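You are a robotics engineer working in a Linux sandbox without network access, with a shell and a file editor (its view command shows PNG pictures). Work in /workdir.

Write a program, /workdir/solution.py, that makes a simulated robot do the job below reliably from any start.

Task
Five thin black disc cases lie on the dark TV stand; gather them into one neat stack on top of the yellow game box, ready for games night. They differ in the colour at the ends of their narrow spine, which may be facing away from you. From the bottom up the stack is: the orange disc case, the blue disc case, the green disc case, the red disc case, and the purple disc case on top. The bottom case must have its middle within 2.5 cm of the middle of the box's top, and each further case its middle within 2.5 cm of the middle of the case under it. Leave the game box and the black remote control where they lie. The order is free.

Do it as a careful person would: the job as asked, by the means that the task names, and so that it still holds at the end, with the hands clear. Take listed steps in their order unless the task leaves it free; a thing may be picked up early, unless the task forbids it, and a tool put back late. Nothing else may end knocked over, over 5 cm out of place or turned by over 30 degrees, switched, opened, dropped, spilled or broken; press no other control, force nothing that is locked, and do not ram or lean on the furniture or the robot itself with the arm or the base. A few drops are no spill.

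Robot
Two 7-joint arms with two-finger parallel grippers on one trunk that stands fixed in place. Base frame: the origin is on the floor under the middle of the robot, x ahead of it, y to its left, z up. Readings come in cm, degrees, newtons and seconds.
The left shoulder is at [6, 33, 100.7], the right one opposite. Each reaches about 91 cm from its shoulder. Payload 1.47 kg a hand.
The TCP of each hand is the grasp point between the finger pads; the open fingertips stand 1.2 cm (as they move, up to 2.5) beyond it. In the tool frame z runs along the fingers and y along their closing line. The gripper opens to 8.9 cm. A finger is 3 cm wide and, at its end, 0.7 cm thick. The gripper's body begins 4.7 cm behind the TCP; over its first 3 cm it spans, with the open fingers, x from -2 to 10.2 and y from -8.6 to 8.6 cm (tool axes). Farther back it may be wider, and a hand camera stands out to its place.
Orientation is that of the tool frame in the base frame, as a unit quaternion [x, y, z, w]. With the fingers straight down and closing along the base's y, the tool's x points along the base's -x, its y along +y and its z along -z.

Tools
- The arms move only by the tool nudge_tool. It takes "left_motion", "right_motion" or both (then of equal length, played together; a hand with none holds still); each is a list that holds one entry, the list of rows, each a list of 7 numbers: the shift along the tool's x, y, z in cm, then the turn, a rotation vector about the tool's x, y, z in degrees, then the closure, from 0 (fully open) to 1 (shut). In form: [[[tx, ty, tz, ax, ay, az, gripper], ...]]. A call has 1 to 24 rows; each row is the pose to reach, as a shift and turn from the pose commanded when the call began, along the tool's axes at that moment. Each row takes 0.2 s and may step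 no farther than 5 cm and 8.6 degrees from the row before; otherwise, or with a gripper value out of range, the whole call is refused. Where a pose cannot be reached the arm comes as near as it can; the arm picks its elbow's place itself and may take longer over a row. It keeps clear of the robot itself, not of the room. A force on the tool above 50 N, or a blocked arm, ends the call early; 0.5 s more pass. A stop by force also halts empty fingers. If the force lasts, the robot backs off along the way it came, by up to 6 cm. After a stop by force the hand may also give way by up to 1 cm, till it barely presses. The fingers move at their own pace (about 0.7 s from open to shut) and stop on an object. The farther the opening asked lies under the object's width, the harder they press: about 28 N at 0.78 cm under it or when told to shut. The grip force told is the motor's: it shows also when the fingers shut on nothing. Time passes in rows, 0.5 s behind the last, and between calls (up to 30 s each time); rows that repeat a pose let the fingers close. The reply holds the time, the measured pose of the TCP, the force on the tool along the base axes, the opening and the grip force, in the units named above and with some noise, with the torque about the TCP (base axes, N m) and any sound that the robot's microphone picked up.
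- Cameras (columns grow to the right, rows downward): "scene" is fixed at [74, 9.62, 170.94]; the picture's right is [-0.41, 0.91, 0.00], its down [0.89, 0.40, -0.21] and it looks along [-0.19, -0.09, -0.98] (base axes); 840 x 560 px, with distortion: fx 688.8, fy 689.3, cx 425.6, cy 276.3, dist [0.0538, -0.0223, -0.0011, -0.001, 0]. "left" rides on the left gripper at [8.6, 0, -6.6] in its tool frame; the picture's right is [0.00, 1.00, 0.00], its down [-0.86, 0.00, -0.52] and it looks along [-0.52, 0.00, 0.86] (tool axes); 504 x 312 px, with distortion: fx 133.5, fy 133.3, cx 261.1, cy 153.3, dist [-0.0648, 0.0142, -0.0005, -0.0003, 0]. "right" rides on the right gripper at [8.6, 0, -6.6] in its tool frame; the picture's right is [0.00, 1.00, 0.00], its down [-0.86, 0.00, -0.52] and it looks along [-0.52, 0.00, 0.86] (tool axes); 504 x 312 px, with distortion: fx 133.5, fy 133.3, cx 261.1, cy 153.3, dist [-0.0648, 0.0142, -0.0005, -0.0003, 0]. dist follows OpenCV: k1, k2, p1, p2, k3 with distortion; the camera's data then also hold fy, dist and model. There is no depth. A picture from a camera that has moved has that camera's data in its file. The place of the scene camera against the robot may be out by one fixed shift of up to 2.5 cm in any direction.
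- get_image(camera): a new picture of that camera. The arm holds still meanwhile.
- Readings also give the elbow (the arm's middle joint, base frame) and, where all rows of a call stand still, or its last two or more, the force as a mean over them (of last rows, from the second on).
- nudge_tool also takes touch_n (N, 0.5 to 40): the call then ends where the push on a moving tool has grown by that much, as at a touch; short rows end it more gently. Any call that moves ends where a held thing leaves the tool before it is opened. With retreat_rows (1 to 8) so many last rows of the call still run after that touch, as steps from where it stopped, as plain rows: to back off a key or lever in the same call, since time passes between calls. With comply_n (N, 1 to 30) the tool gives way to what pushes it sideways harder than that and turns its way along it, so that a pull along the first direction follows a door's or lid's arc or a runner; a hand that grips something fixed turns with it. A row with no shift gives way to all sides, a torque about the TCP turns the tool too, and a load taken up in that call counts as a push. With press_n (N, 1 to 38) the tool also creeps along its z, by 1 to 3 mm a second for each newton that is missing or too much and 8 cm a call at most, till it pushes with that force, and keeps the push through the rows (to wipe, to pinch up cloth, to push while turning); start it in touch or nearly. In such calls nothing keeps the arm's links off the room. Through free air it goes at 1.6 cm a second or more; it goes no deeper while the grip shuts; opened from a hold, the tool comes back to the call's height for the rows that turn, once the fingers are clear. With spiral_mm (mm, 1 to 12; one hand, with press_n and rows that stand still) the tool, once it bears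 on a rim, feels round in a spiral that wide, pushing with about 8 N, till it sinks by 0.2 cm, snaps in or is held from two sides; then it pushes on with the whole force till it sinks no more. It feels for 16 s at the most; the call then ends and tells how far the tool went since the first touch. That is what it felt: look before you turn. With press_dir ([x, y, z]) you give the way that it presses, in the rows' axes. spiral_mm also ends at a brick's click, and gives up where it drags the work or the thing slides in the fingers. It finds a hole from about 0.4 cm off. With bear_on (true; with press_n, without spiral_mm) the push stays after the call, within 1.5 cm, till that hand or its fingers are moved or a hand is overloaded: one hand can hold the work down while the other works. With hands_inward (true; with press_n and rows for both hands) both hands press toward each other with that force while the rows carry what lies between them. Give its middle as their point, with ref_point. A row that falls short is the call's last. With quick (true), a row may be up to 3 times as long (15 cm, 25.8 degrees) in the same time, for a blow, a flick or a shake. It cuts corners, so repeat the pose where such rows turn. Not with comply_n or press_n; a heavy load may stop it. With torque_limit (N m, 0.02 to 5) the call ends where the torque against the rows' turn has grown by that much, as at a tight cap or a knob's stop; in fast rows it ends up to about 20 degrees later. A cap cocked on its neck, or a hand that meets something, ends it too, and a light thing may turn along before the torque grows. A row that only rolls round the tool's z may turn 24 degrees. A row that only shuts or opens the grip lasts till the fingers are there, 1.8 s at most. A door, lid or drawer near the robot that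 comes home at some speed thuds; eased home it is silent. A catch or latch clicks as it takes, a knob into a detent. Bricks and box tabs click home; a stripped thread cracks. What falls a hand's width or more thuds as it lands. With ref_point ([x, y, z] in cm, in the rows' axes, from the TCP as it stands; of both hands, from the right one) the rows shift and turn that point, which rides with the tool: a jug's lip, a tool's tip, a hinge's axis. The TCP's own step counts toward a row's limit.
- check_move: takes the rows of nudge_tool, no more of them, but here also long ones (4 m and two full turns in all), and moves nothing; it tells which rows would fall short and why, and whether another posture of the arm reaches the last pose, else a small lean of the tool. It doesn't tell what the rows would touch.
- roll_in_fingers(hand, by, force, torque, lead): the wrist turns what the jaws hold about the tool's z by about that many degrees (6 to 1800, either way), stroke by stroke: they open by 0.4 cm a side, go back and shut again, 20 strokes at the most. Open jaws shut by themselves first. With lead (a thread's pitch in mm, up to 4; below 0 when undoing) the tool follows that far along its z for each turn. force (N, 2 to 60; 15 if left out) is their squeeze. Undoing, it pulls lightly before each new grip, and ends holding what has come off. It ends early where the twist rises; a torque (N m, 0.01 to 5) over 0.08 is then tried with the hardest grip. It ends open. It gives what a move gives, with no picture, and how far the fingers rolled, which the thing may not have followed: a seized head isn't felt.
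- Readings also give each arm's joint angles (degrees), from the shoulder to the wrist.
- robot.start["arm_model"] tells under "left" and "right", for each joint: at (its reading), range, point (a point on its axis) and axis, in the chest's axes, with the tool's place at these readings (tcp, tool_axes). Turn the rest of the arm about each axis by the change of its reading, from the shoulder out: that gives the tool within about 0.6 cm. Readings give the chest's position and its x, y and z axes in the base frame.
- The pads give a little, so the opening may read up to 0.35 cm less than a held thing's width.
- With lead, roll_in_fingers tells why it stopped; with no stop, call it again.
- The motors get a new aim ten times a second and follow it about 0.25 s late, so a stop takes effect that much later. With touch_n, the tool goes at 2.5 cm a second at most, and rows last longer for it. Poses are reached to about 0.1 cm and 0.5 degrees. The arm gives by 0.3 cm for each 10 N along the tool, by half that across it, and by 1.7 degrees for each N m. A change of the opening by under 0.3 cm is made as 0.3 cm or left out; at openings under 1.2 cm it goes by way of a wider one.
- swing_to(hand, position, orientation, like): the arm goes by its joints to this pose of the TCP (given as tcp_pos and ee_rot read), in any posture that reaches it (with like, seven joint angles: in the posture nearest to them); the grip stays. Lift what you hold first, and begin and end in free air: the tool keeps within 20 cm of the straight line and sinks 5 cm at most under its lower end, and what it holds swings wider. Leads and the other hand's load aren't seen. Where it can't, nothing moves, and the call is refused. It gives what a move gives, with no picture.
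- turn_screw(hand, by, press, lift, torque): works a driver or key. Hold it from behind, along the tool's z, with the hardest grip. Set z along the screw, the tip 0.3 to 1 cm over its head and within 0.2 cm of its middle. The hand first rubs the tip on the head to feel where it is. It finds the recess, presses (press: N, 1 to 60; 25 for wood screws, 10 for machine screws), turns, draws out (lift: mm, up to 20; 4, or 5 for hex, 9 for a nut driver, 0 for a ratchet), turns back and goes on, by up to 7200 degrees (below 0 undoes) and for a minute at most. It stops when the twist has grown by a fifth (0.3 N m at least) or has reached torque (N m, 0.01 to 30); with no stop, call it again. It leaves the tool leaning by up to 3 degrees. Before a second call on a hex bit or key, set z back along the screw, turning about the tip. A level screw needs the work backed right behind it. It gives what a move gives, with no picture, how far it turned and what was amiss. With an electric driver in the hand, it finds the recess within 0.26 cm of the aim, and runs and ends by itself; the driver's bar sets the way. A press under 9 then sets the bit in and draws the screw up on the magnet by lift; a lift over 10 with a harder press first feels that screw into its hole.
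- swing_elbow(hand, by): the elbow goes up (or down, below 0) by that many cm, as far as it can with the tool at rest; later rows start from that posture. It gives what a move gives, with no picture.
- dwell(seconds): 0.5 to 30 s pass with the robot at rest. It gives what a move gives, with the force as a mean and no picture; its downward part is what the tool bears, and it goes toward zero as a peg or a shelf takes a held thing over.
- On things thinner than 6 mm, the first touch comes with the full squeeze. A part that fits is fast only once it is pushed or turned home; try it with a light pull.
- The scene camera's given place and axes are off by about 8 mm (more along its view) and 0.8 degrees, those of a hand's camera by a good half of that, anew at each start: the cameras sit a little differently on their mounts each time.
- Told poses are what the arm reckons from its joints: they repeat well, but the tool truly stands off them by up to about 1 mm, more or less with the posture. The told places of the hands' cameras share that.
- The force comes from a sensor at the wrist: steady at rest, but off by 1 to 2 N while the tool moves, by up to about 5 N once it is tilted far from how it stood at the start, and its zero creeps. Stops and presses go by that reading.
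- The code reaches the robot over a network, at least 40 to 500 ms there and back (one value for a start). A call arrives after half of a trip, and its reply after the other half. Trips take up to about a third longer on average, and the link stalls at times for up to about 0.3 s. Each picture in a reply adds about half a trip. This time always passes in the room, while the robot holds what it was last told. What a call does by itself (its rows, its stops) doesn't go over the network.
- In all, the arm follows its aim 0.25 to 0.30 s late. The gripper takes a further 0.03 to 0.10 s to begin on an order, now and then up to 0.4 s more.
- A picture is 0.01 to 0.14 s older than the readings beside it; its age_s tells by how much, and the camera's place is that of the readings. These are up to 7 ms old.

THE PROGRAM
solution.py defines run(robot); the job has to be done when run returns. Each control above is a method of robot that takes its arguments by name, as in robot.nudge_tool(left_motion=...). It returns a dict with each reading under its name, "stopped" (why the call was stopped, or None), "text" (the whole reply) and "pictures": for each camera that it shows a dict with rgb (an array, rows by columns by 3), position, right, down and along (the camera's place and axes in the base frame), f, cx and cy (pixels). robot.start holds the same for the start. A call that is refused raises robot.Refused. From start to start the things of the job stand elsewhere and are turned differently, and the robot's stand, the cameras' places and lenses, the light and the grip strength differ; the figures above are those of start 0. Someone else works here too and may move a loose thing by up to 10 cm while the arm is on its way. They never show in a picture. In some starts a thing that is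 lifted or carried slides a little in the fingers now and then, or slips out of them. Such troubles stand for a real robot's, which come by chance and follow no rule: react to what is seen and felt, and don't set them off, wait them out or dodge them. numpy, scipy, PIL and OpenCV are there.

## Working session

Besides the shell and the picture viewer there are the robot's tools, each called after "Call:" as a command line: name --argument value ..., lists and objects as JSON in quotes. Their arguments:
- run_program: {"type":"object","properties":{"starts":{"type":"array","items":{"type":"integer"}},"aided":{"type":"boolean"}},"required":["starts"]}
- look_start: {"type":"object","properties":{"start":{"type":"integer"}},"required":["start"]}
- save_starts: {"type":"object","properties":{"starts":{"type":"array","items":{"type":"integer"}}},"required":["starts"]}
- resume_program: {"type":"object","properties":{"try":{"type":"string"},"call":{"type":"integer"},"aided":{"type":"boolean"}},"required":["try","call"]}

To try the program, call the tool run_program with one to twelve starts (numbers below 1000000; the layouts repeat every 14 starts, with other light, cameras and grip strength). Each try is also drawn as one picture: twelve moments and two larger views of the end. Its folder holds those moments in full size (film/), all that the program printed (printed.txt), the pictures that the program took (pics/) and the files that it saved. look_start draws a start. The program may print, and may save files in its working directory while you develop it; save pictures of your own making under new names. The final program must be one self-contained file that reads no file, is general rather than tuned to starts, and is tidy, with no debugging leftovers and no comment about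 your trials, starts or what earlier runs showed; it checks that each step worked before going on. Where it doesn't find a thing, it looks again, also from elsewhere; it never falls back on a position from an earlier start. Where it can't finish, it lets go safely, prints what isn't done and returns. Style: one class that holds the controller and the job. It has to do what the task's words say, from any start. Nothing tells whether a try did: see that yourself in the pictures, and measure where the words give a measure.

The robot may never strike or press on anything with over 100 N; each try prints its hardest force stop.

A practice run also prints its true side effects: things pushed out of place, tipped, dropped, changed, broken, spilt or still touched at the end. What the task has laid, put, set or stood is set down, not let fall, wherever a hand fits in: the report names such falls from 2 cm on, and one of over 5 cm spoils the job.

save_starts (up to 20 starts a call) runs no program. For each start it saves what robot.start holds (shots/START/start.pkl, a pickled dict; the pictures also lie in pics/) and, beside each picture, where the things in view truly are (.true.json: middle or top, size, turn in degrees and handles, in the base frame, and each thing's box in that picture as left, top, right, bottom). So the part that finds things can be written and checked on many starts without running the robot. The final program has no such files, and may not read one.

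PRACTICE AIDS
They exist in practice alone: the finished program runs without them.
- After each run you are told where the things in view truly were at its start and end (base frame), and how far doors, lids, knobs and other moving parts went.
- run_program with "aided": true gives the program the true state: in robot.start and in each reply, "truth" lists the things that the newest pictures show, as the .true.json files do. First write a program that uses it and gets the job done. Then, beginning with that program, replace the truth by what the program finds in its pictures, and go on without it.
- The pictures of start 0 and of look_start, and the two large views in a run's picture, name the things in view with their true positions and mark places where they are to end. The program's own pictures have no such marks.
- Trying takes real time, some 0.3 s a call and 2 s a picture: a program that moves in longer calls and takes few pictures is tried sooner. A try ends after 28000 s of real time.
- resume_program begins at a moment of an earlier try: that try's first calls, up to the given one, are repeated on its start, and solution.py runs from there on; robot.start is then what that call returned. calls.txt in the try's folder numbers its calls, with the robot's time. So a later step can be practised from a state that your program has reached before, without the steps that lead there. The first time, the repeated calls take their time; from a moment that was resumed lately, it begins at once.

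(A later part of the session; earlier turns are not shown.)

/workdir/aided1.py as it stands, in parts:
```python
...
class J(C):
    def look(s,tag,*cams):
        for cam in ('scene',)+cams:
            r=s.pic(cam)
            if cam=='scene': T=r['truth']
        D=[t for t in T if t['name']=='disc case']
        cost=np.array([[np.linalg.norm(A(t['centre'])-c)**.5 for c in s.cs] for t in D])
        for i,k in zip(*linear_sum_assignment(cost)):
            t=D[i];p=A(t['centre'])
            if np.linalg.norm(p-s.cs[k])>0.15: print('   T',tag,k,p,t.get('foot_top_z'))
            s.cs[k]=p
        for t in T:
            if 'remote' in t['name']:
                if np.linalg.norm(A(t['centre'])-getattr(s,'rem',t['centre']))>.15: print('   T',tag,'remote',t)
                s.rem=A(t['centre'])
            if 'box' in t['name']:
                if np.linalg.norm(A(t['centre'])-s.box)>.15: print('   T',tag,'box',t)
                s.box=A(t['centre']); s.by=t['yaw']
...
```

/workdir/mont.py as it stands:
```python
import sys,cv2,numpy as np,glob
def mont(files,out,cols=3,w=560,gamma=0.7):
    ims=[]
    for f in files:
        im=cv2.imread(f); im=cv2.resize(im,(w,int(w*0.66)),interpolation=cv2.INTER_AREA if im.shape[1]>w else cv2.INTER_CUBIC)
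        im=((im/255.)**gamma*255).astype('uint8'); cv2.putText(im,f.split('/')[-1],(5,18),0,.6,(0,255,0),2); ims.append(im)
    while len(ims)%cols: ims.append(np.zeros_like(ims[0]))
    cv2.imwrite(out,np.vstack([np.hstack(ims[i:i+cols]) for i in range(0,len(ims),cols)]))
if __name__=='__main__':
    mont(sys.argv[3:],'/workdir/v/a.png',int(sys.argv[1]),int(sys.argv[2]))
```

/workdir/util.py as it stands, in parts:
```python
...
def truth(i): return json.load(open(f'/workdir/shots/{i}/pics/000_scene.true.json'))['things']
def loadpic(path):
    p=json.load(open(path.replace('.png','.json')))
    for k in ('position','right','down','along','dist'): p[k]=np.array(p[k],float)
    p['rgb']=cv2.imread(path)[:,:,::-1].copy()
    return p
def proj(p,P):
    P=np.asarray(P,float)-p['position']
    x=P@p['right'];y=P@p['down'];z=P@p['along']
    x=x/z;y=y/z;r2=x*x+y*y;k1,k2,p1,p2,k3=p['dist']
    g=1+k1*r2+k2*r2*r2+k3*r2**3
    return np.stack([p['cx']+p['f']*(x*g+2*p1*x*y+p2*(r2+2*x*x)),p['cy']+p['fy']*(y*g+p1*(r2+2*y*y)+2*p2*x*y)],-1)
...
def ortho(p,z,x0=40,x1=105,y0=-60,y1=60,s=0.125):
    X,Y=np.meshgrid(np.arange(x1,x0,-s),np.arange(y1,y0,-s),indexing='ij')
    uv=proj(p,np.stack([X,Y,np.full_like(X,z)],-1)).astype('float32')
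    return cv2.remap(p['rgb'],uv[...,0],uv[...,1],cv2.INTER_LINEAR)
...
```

```bash
cd /workdir && python3 - <<'E'
import cv2,numpy as np,glob
from util import *
rows=[]
for r in ['008_start14','007_start1','008_start16','006_start3','008_start18','008_start19','008_start20','007_start7','008_start22','008_start23','008_start24','007_start11','007_start12']:
    ims=[]
    for f in ['004_left','005_right']:
        try: p=loadpic(f'runs/{r}/pics/{f}.png')
        except Exception as e: print(r,e); continue
        import json
        t=truth(int(r.split('start')[1])%14)
        cx=[c for c in t if c['name']=='disc case'][0]['centre'][0]
        y0,y1=(55,-5) if 'left' in f else (5,-55)
        Y,Z=np.meshgrid(np.arange(y0,y1,-.08),np.arange(71,66,-.08))
        uv=proj(p,np.stack([np.full_like(Y,cx-7.1),Y,Z],-1)).astype('float32')
        im=cv2.remap(p['rgb'],uv[...,0],uv[...,1],cv2.INTER_LINEAR)[:,:,::-1].copy()
        cv2.putText(im,r[4:],(5,14),0,.5,(0,255,0),1)
        ims.append(im)
    if len(ims)==2: rows.append(np.hstack(ims))
cv2.imwrite('v/a.png',np.vstack(rows))
E
```

```text
(no output)
```

View /workdir/v/a.png

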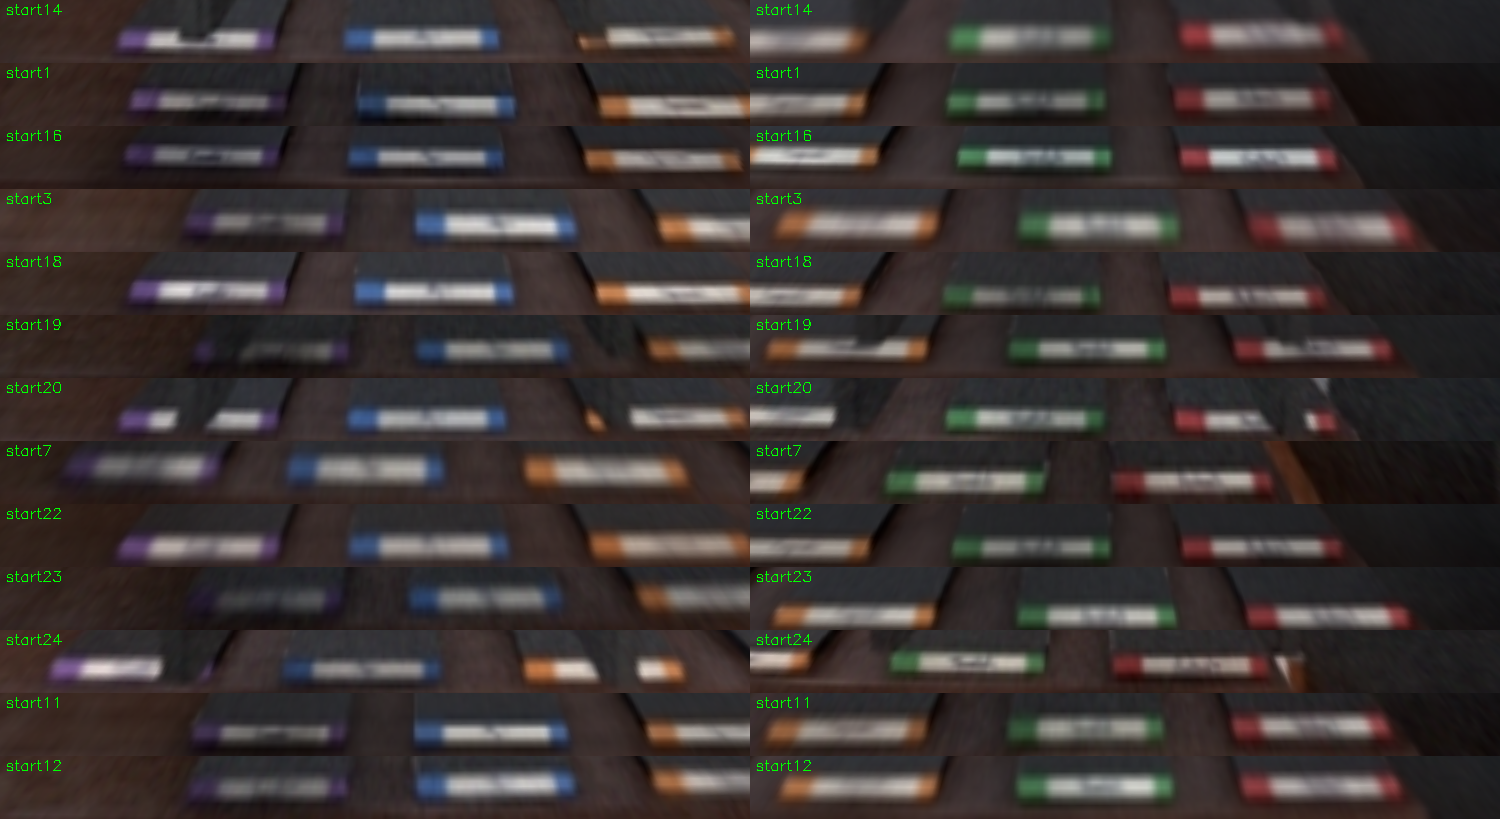

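```bash
cd /workdir && python3 - <<'E'
import cv2,numpy as np,glob
from util import *
ims=[]
for r in ['008_start14','008_start16','008_start18','008_start19','008_start20','008_start22','008_start23','008_start24']:
    p=loadpic(f'runs/{r}/pics/016_scene.png')
    im=ortho(p,69,35,105,-62,62,.17)[:,:,::-1].copy()
    im=((im/255.)**.6*255).astype('uint8')
    cv2.putText(im,r[4:]+str(p['position']),(5,14),0,.5,(0,255,0),1)
    ims.append(im)
cv2.imwrite('v/a.png',np.vstack([np.hstack(ims[i:i+2]) for i in range(0,8,2)]))
E
```

```text
(no output)
```

View /workdir/v/a.png

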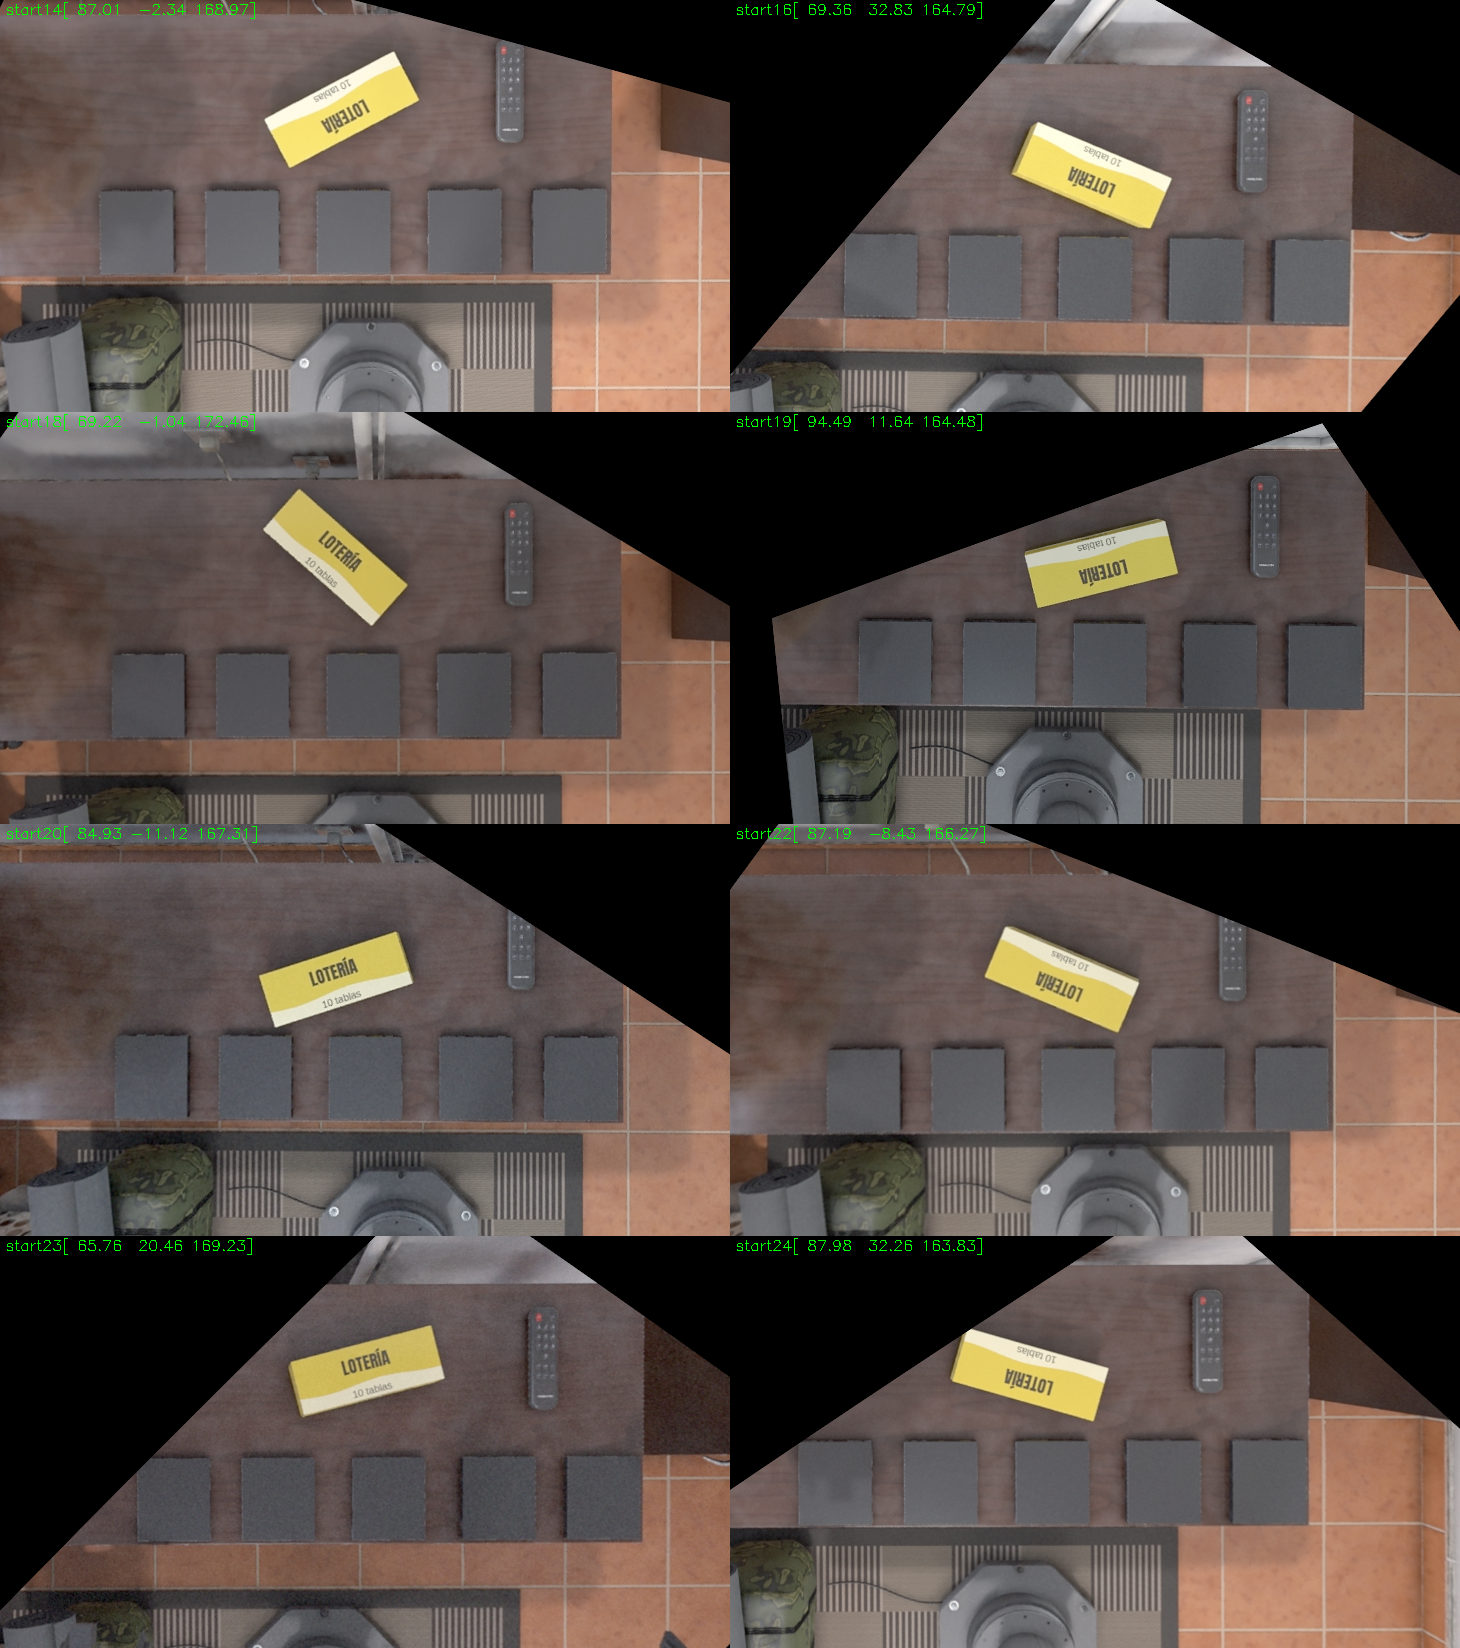

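```bash
cd /workdir && python3 - <<'E'
import cv2,numpy as np,glob
from util import *
rows=[]
for r in ['008_start14','008_start16','008_start19','008_start20','008_start23']:
    ims=[]
    for f in ['004_left','005_right','009_left','014_right']:
        p=loadpic(f'runs/{r}/pics/{f}.png')
        y=(-20,60) if 'left' in f else (-60,20)
        im=ortho(p,67.6,38,100,*y,.2)[:,:,::-1].copy()
        im=((im/255.)**.6*255).astype('uint8')
        cv2.putText(im,r[4:]+f,(5,14),0,.5,(0,255,0),1)
        ims.append(im)
    rows.append(np.hstack(ims))
cv2.imwrite('v/a.png',np.vstack(rows))
E
```

```text
Traceback (most recent call last):
  File "<stdin>", line 7, in <module>
  File "/workdir/util.py", line 6, in loadpic
    p=json.load(open(path.replace('.png','.json')))
                ~~~~^^^^^^^^^^^^^^^^^^^^^^^^^^^^^^
FileNotFoundError: [Errno 2] No such file or directory: 'runs/008_start16/pics/009_left.json'
```

View /workdir/v/a.png

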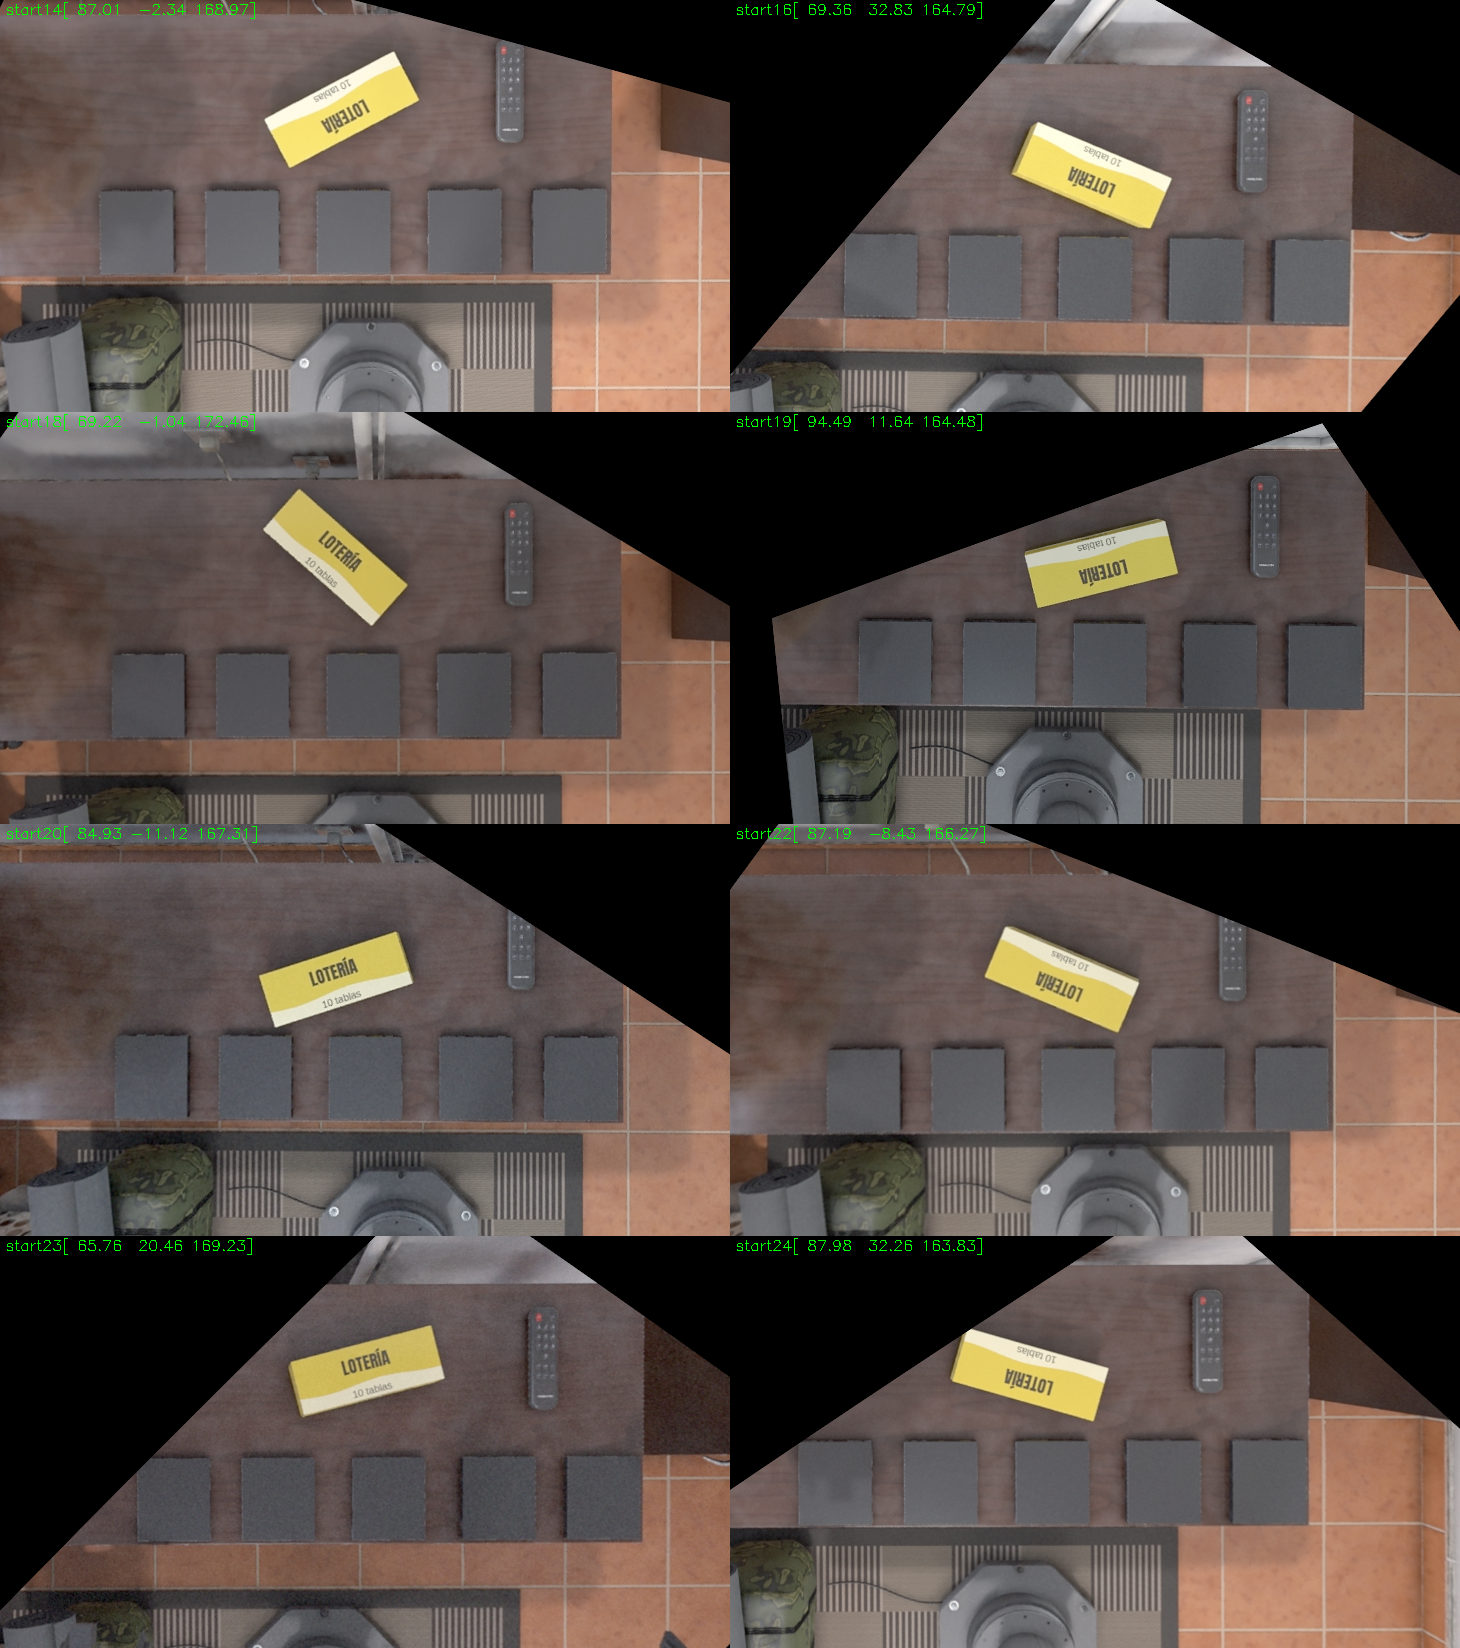

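```bash
cd /workdir && ls runs/008_start16/pics | grep png | tr '\n' ' ' && python3 - <<'E'
import cv2,numpy as np,glob
from util import *
rows=[]
for r in ['008_start14','008_start16','008_start19','008_start20']:
    ims=[]
    fs=[f for f in sorted(glob.glob(f'runs/{r}/pics/*.png')) if 'scene' not in f and '000_' not in f][:4]
    for f in fs:
        p=loadpic(f)
        y=(-20,58) if 'left' in f else (-58,20)
        im=ortho(p,67.6,38,100,*y,.2)[:,:,::-1].copy()
        im=((im/255.)**.6*255).astype('uint8')
        cv2.putText(im,r[4:]+f[-14:],(5,14),0,.5,(0,255,0),1)
        ims.append(im)
    rows.append(np.hstack(ims))
cv2.imwrite('v/b.png',np.vstack(rows))
E
```

```text
000_left.png 000_right.png 000_scene.png 003_scene.png 004_left.png 005_right.png 008_left.png 013_right.png 016_scene.png 021_scene.png 022_left.png 029_scene.png 030_left.png 035_scene.png 036_left.png 042_scene.png 043_left.png 045_scene.png 046_left.png 
```

View /workdir/v/b.png

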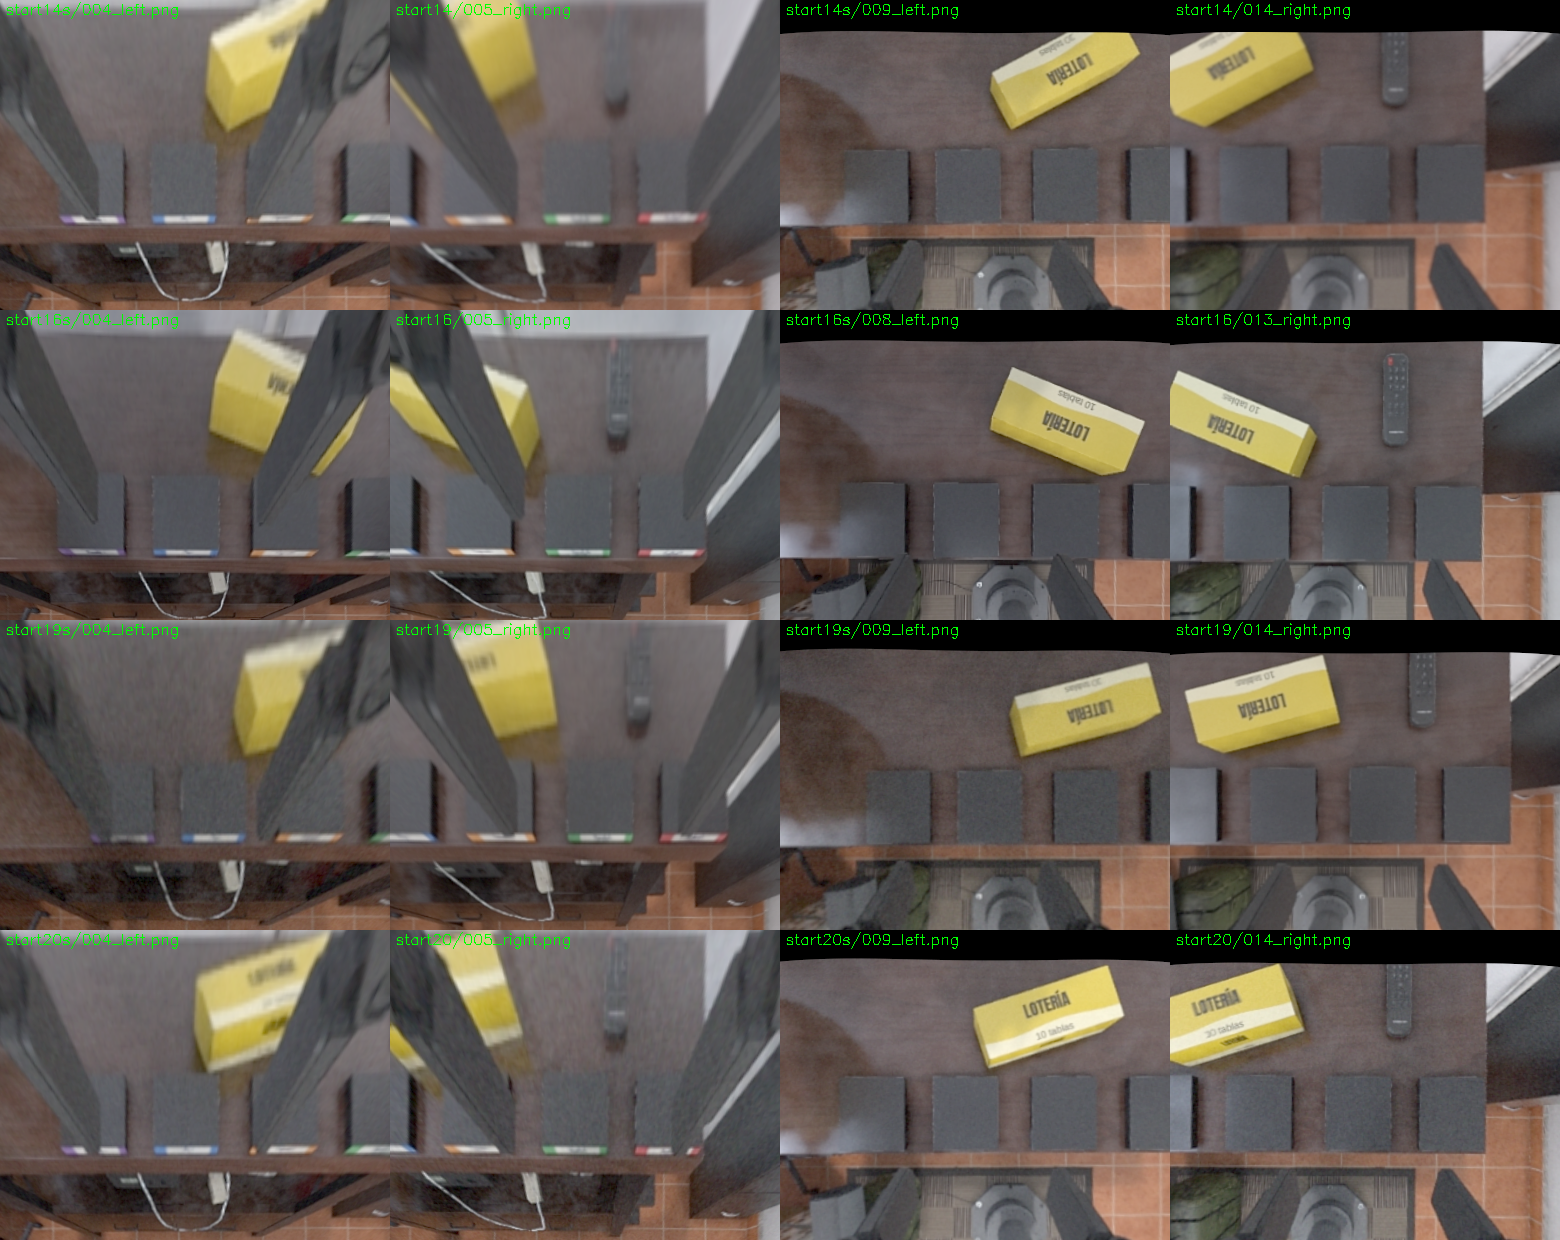

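```bash
cd /workdir && python3 mont.py 3 500 runs/008_start14/pics/022_left.png runs/008_start16/pics/022_left.png runs/007_start11/pics/065_left.png runs/008_start14/pics/030_left.png runs/008_start14/pics/036_left.png runs/007_start11/pics/093_left.png runs/007_start11/pics/096_left.png runs/007_start11/pics/101_left.png runs/007_start11/pics/108_left.png
```

```text
(no output)
```

View /workdir/v/a.png

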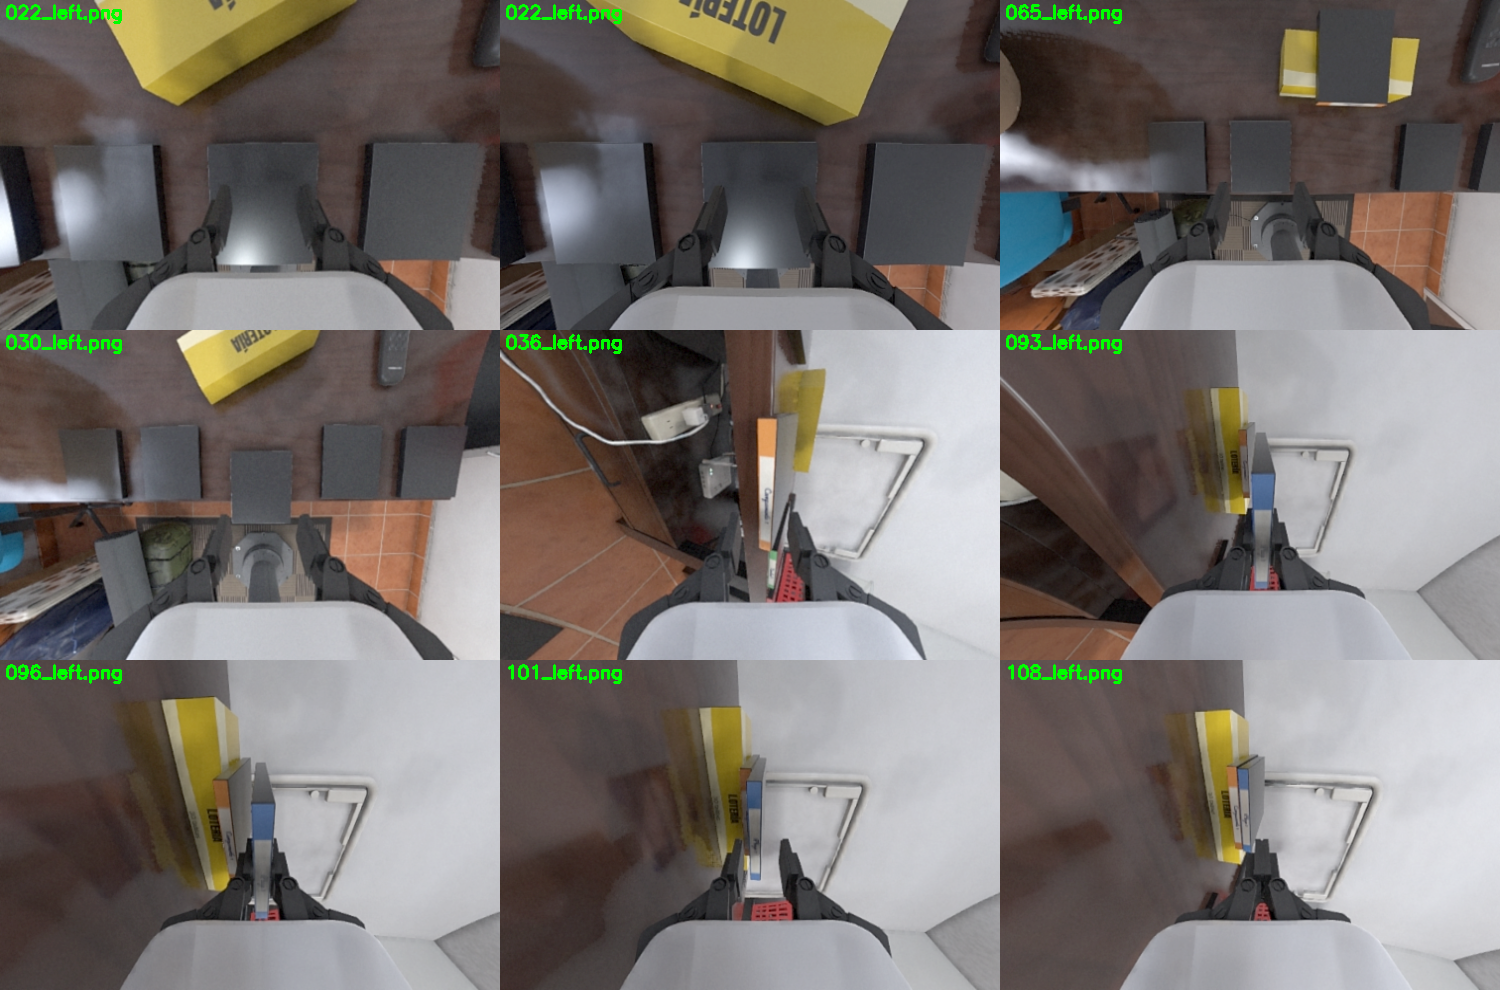

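```bash
cd /workdir && cat > see.py <<'E'
import cv2
import numpy as np
from scipy.optimize import least_squares
from scipy.spatial.transform import Rotation as Rot

CASE = np.array([14.2, 12.5, 1.4])
BOX = np.array([24.0, 9.0, 5.0])

class See:
    @staticmethod
    def prepare(pic, name):
        pic = dict(pic, name=name)
        pic['told'] = (np.array(pic['position'], float), np.stack([pic['right'], pic['down'], pic['along']], 1).astype(float))
        pic['at'], pic['axes'] = pic['told']
        log = np.log(np.asarray(pic['rgb'], np.float32) + 8)
        red, green, blue = log[..., 0], log[..., 1], log[..., 2]
        pic['tone'] = np.dstack([(red + green + blue) / 6, red - blue, green - (red + blue) / 2])
        return pic

    @staticmethod
    def project(pic, points):
        local = (points - pic['at']) @ pic['axes']
        depth = np.maximum(local[..., 2], 1e-3)
        x, y = local[..., 0] / depth, local[..., 1] / depth
        r2 = x * x + y * y
        k1, k2, p1, p2, k3 = pic.get('dist', np.zeros(5))
        gain = 1 + r2 * (k1 + r2 * (k2 + r2 * k3))
        u = pic['cx'] + pic['f'] * (x * gain + 2 * p1 * x * y + p2 * (r2 + 2 * x * x))
        v = pic['cy'] + pic.get('fy', pic['f']) * (y * gain + p1 * (r2 + 2 * y * y) + 2 * p2 * x * y)
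        height, width = pic['rgb'].shape[:2]
        seen = r2 < 1.3 * (width ** 2 + height ** 2) / (2 * pic['f']) ** 2
        return np.where(seen, u, -9), np.where(seen, v, -9)

    def sample(self, pic, points, layer='tone'):
        u, v = self.project(pic, points)
        flat = [a.reshape(len(a), -1).astype(np.float32) for a in (u, v)]
        values = cv2.remap(np.asarray(pic[layer], np.float32), *flat, cv2.INTER_LINEAR,
                           borderMode=cv2.BORDER_CONSTANT, borderValue=(np.nan,) * 4)
        return values.reshape(u.shape + (3,))

    @staticmethod
    def sides(yaw):
        a = np.radians(yaw)
        return np.array([[np.cos(a), np.sin(a)], [-np.sin(a), np.cos(a)]])

    def scan(self, pic, z, low, high, count=1):
        cell = 0.25
        xs, ys = (np.arange(a - 10, b + 10, cell) for a, b in zip(low, high))
        grid = np.stack(np.broadcast_arrays(xs[:, None], ys[None], z), -1)
        tone = self.sample(pic, grid)
        seen = np.isfinite(tone[..., 0])
        tone = cv2.GaussianBlur(np.nan_to_num(tone), (0, 0), 1.2)
        seen = cv2.erode(seen.astype(np.uint8), np.ones((7, 7), np.uint8)).astype(np.float32)
        gx, gy = (g * seen[..., None] for g in np.gradient(tone, axis=(0, 1)))
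        xx, xy, yy = (gx * gx).sum(2), (gx * gy).sum(2), (gy * gy).sum(2)
        power = xx + yy + 0.012 ** 2
        span = np.arange(-40, 41) * cell
        offset = np.stack(np.meshgrid(span, span, indexing='ij'), -1)
        radius = np.linalg.norm(offset, axis=2)

        def mean(image, mask):
            mask = (mask / mask.sum()).astype(np.float32)
            return cv2.filter2D(image * seen, -1, mask) / (cv2.filter2D(seen, -1, mask) + 1e-3)

        inner = radius < 5.3
        base = (-1.0 * mean((xx + yy) / power, inner)
                - 3 * np.maximum(mean(tone[..., 1], inner) - 0.1, 0)
                - 2 * np.maximum(mean(tone[..., 0], inner) - 2.45, 0)
                + 1.5 * np.clip(mean(tone[..., 1], radius > 8) - mean(tone[..., 1], inner), -0.2, 0.12))
        best, turn = np.full(seen.shape, -9.0), np.zeros(seen.shape)
        for yaw in range(-90, 90, 4):
            u, v = np.moveaxis(np.abs(offset @ self.sides(yaw + 2).T), -1, 0)
            ends = np.exp(-((u - CASE[0] / 2) / 0.25) ** 2) * (v < CASE[1] / 2)
            flanks = np.exp(-((v - CASE[1] / 2) / 0.25) ** 2) * (u < CASE[0] / 2)
            a = np.radians(2 * (yaw + 2))
            facing = ((xx - yy) * np.cos(a) + 2 * xy * np.sin(a)) / power
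            kernel = (ends - flanks) / (ends + flanks).sum()
            score = cv2.filter2D(facing.astype(np.float32), -1, kernel.astype(np.float32))
            turn[score > best] = yaw + 2
            best = np.maximum(best, score)
        best = (best + base)[40:-40, 40:-40]
        grid, turn = grid[40:-40, 40:-40, :2], turn[40:-40, 40:-40]
        found = []
        for _ in range(count):
            i = np.unravel_index(np.argmax(best), best.shape)
            found.append((np.r_[grid[i], turn[i]], float(best[i])))
            best[np.linalg.norm(grid - grid[i], axis=2) < 7] = -9
        return found
E
cat > t1.py <<'E'
from util import *; from see import *; import glob,time
np.set_printoptions(precision=1,suppress=True,linewidth=200)
S=See()
for r in sorted(glob.glob('runs/00[78]_start*')):
    n=int(r.split('start')[1]); T=np.array([t['centre'][:2] for t in truth(n%14) if t['name']=='disc case'])
    p=S.prepare(loadpic(r+'/pics/003_scene.png'),'scene'); t=time.time()
    f=S.scan(p,69,(42,-55),(100,55),7)
    print(r[9:],'%.1fs'%(time.time()-t),' '.join('%.2f%s'%(s,'*' if np.linalg.norm(T-q[:2],axis=1).min()<3.5 and abs(q[2])<5 else str(q)) for q,s in f))
E
python3 t1.py
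```

```text
start1 0.4s 0.82* 0.80* 0.80* 0.79* 0.75* 0.24[88.  53.8  4. ] 0.24[ 99.8  22.2 -68. ]
start11 0.5s 0.96* 0.93* 0.93* 0.89* 0.85* 0.10[83.2 40.  48. ] 0.08[ 80.2 -39.8 -88. ]
start12 0.5s 0.96* 0.94* 0.94* 0.93* 0.90* 0.25[78.5 18.   8. ] 0.14[86.8 41.  40. ]
start7 0.5s 0.97* 0.97* 0.96* 0.95* 0.92* 0.29[ 68.8 -49.5  12. ] 0.29[ 87.8 -29.8 -84. ]
start14 0.4s 1.03* 1.02* 0.99* 0.98* 0.87* 0.30[ 42.  54. -80.] 0.25[ 94.8 -53.  -56. ]
start16 0.5s 0.87* 0.87* 0.86* 0.84* 0.79* 0.30[ 99.8 -28.2  84. ] 0.29[57.5 53.8  8. ]
start18 0.4s 0.94* 0.94* 0.93* 0.93* 0.91* 0.31[ 99.8 -24.   76. ] 0.27[ 85.8 -48.2  16. ]
start19 0.5s 0.92* 0.88* 0.87* 0.85* 0.73* 0.31[ 87.2 -54.2 -72. ] 0.30[91.5  8.2 20. ]
start20 0.4s 0.78* 0.75* 0.74* 0.73* 0.65* 0.37[ 77.8 -51.8  -8. ] 0.25[ 92.  -30.2   4. ]
start22 0.5s 0.93* 0.91* 0.86* 0.85* 0.84* 0.31[ 82.2 -53.  -16. ] 0.26[ 90.  -31.8 -80. ]
start23 0.4s 0.65* 0.63* 0.61* 0.57* 0.47* 0.30[ 58.5  51.  -84. ] 0.26[ 92.8 -53.    8. ]
start24 0.4s 0.93* 0.93* 0.92* 0.91* 0.86* 0.30[88.5 30.  72. ] 0.29[78.2 45.5  4. ]
```

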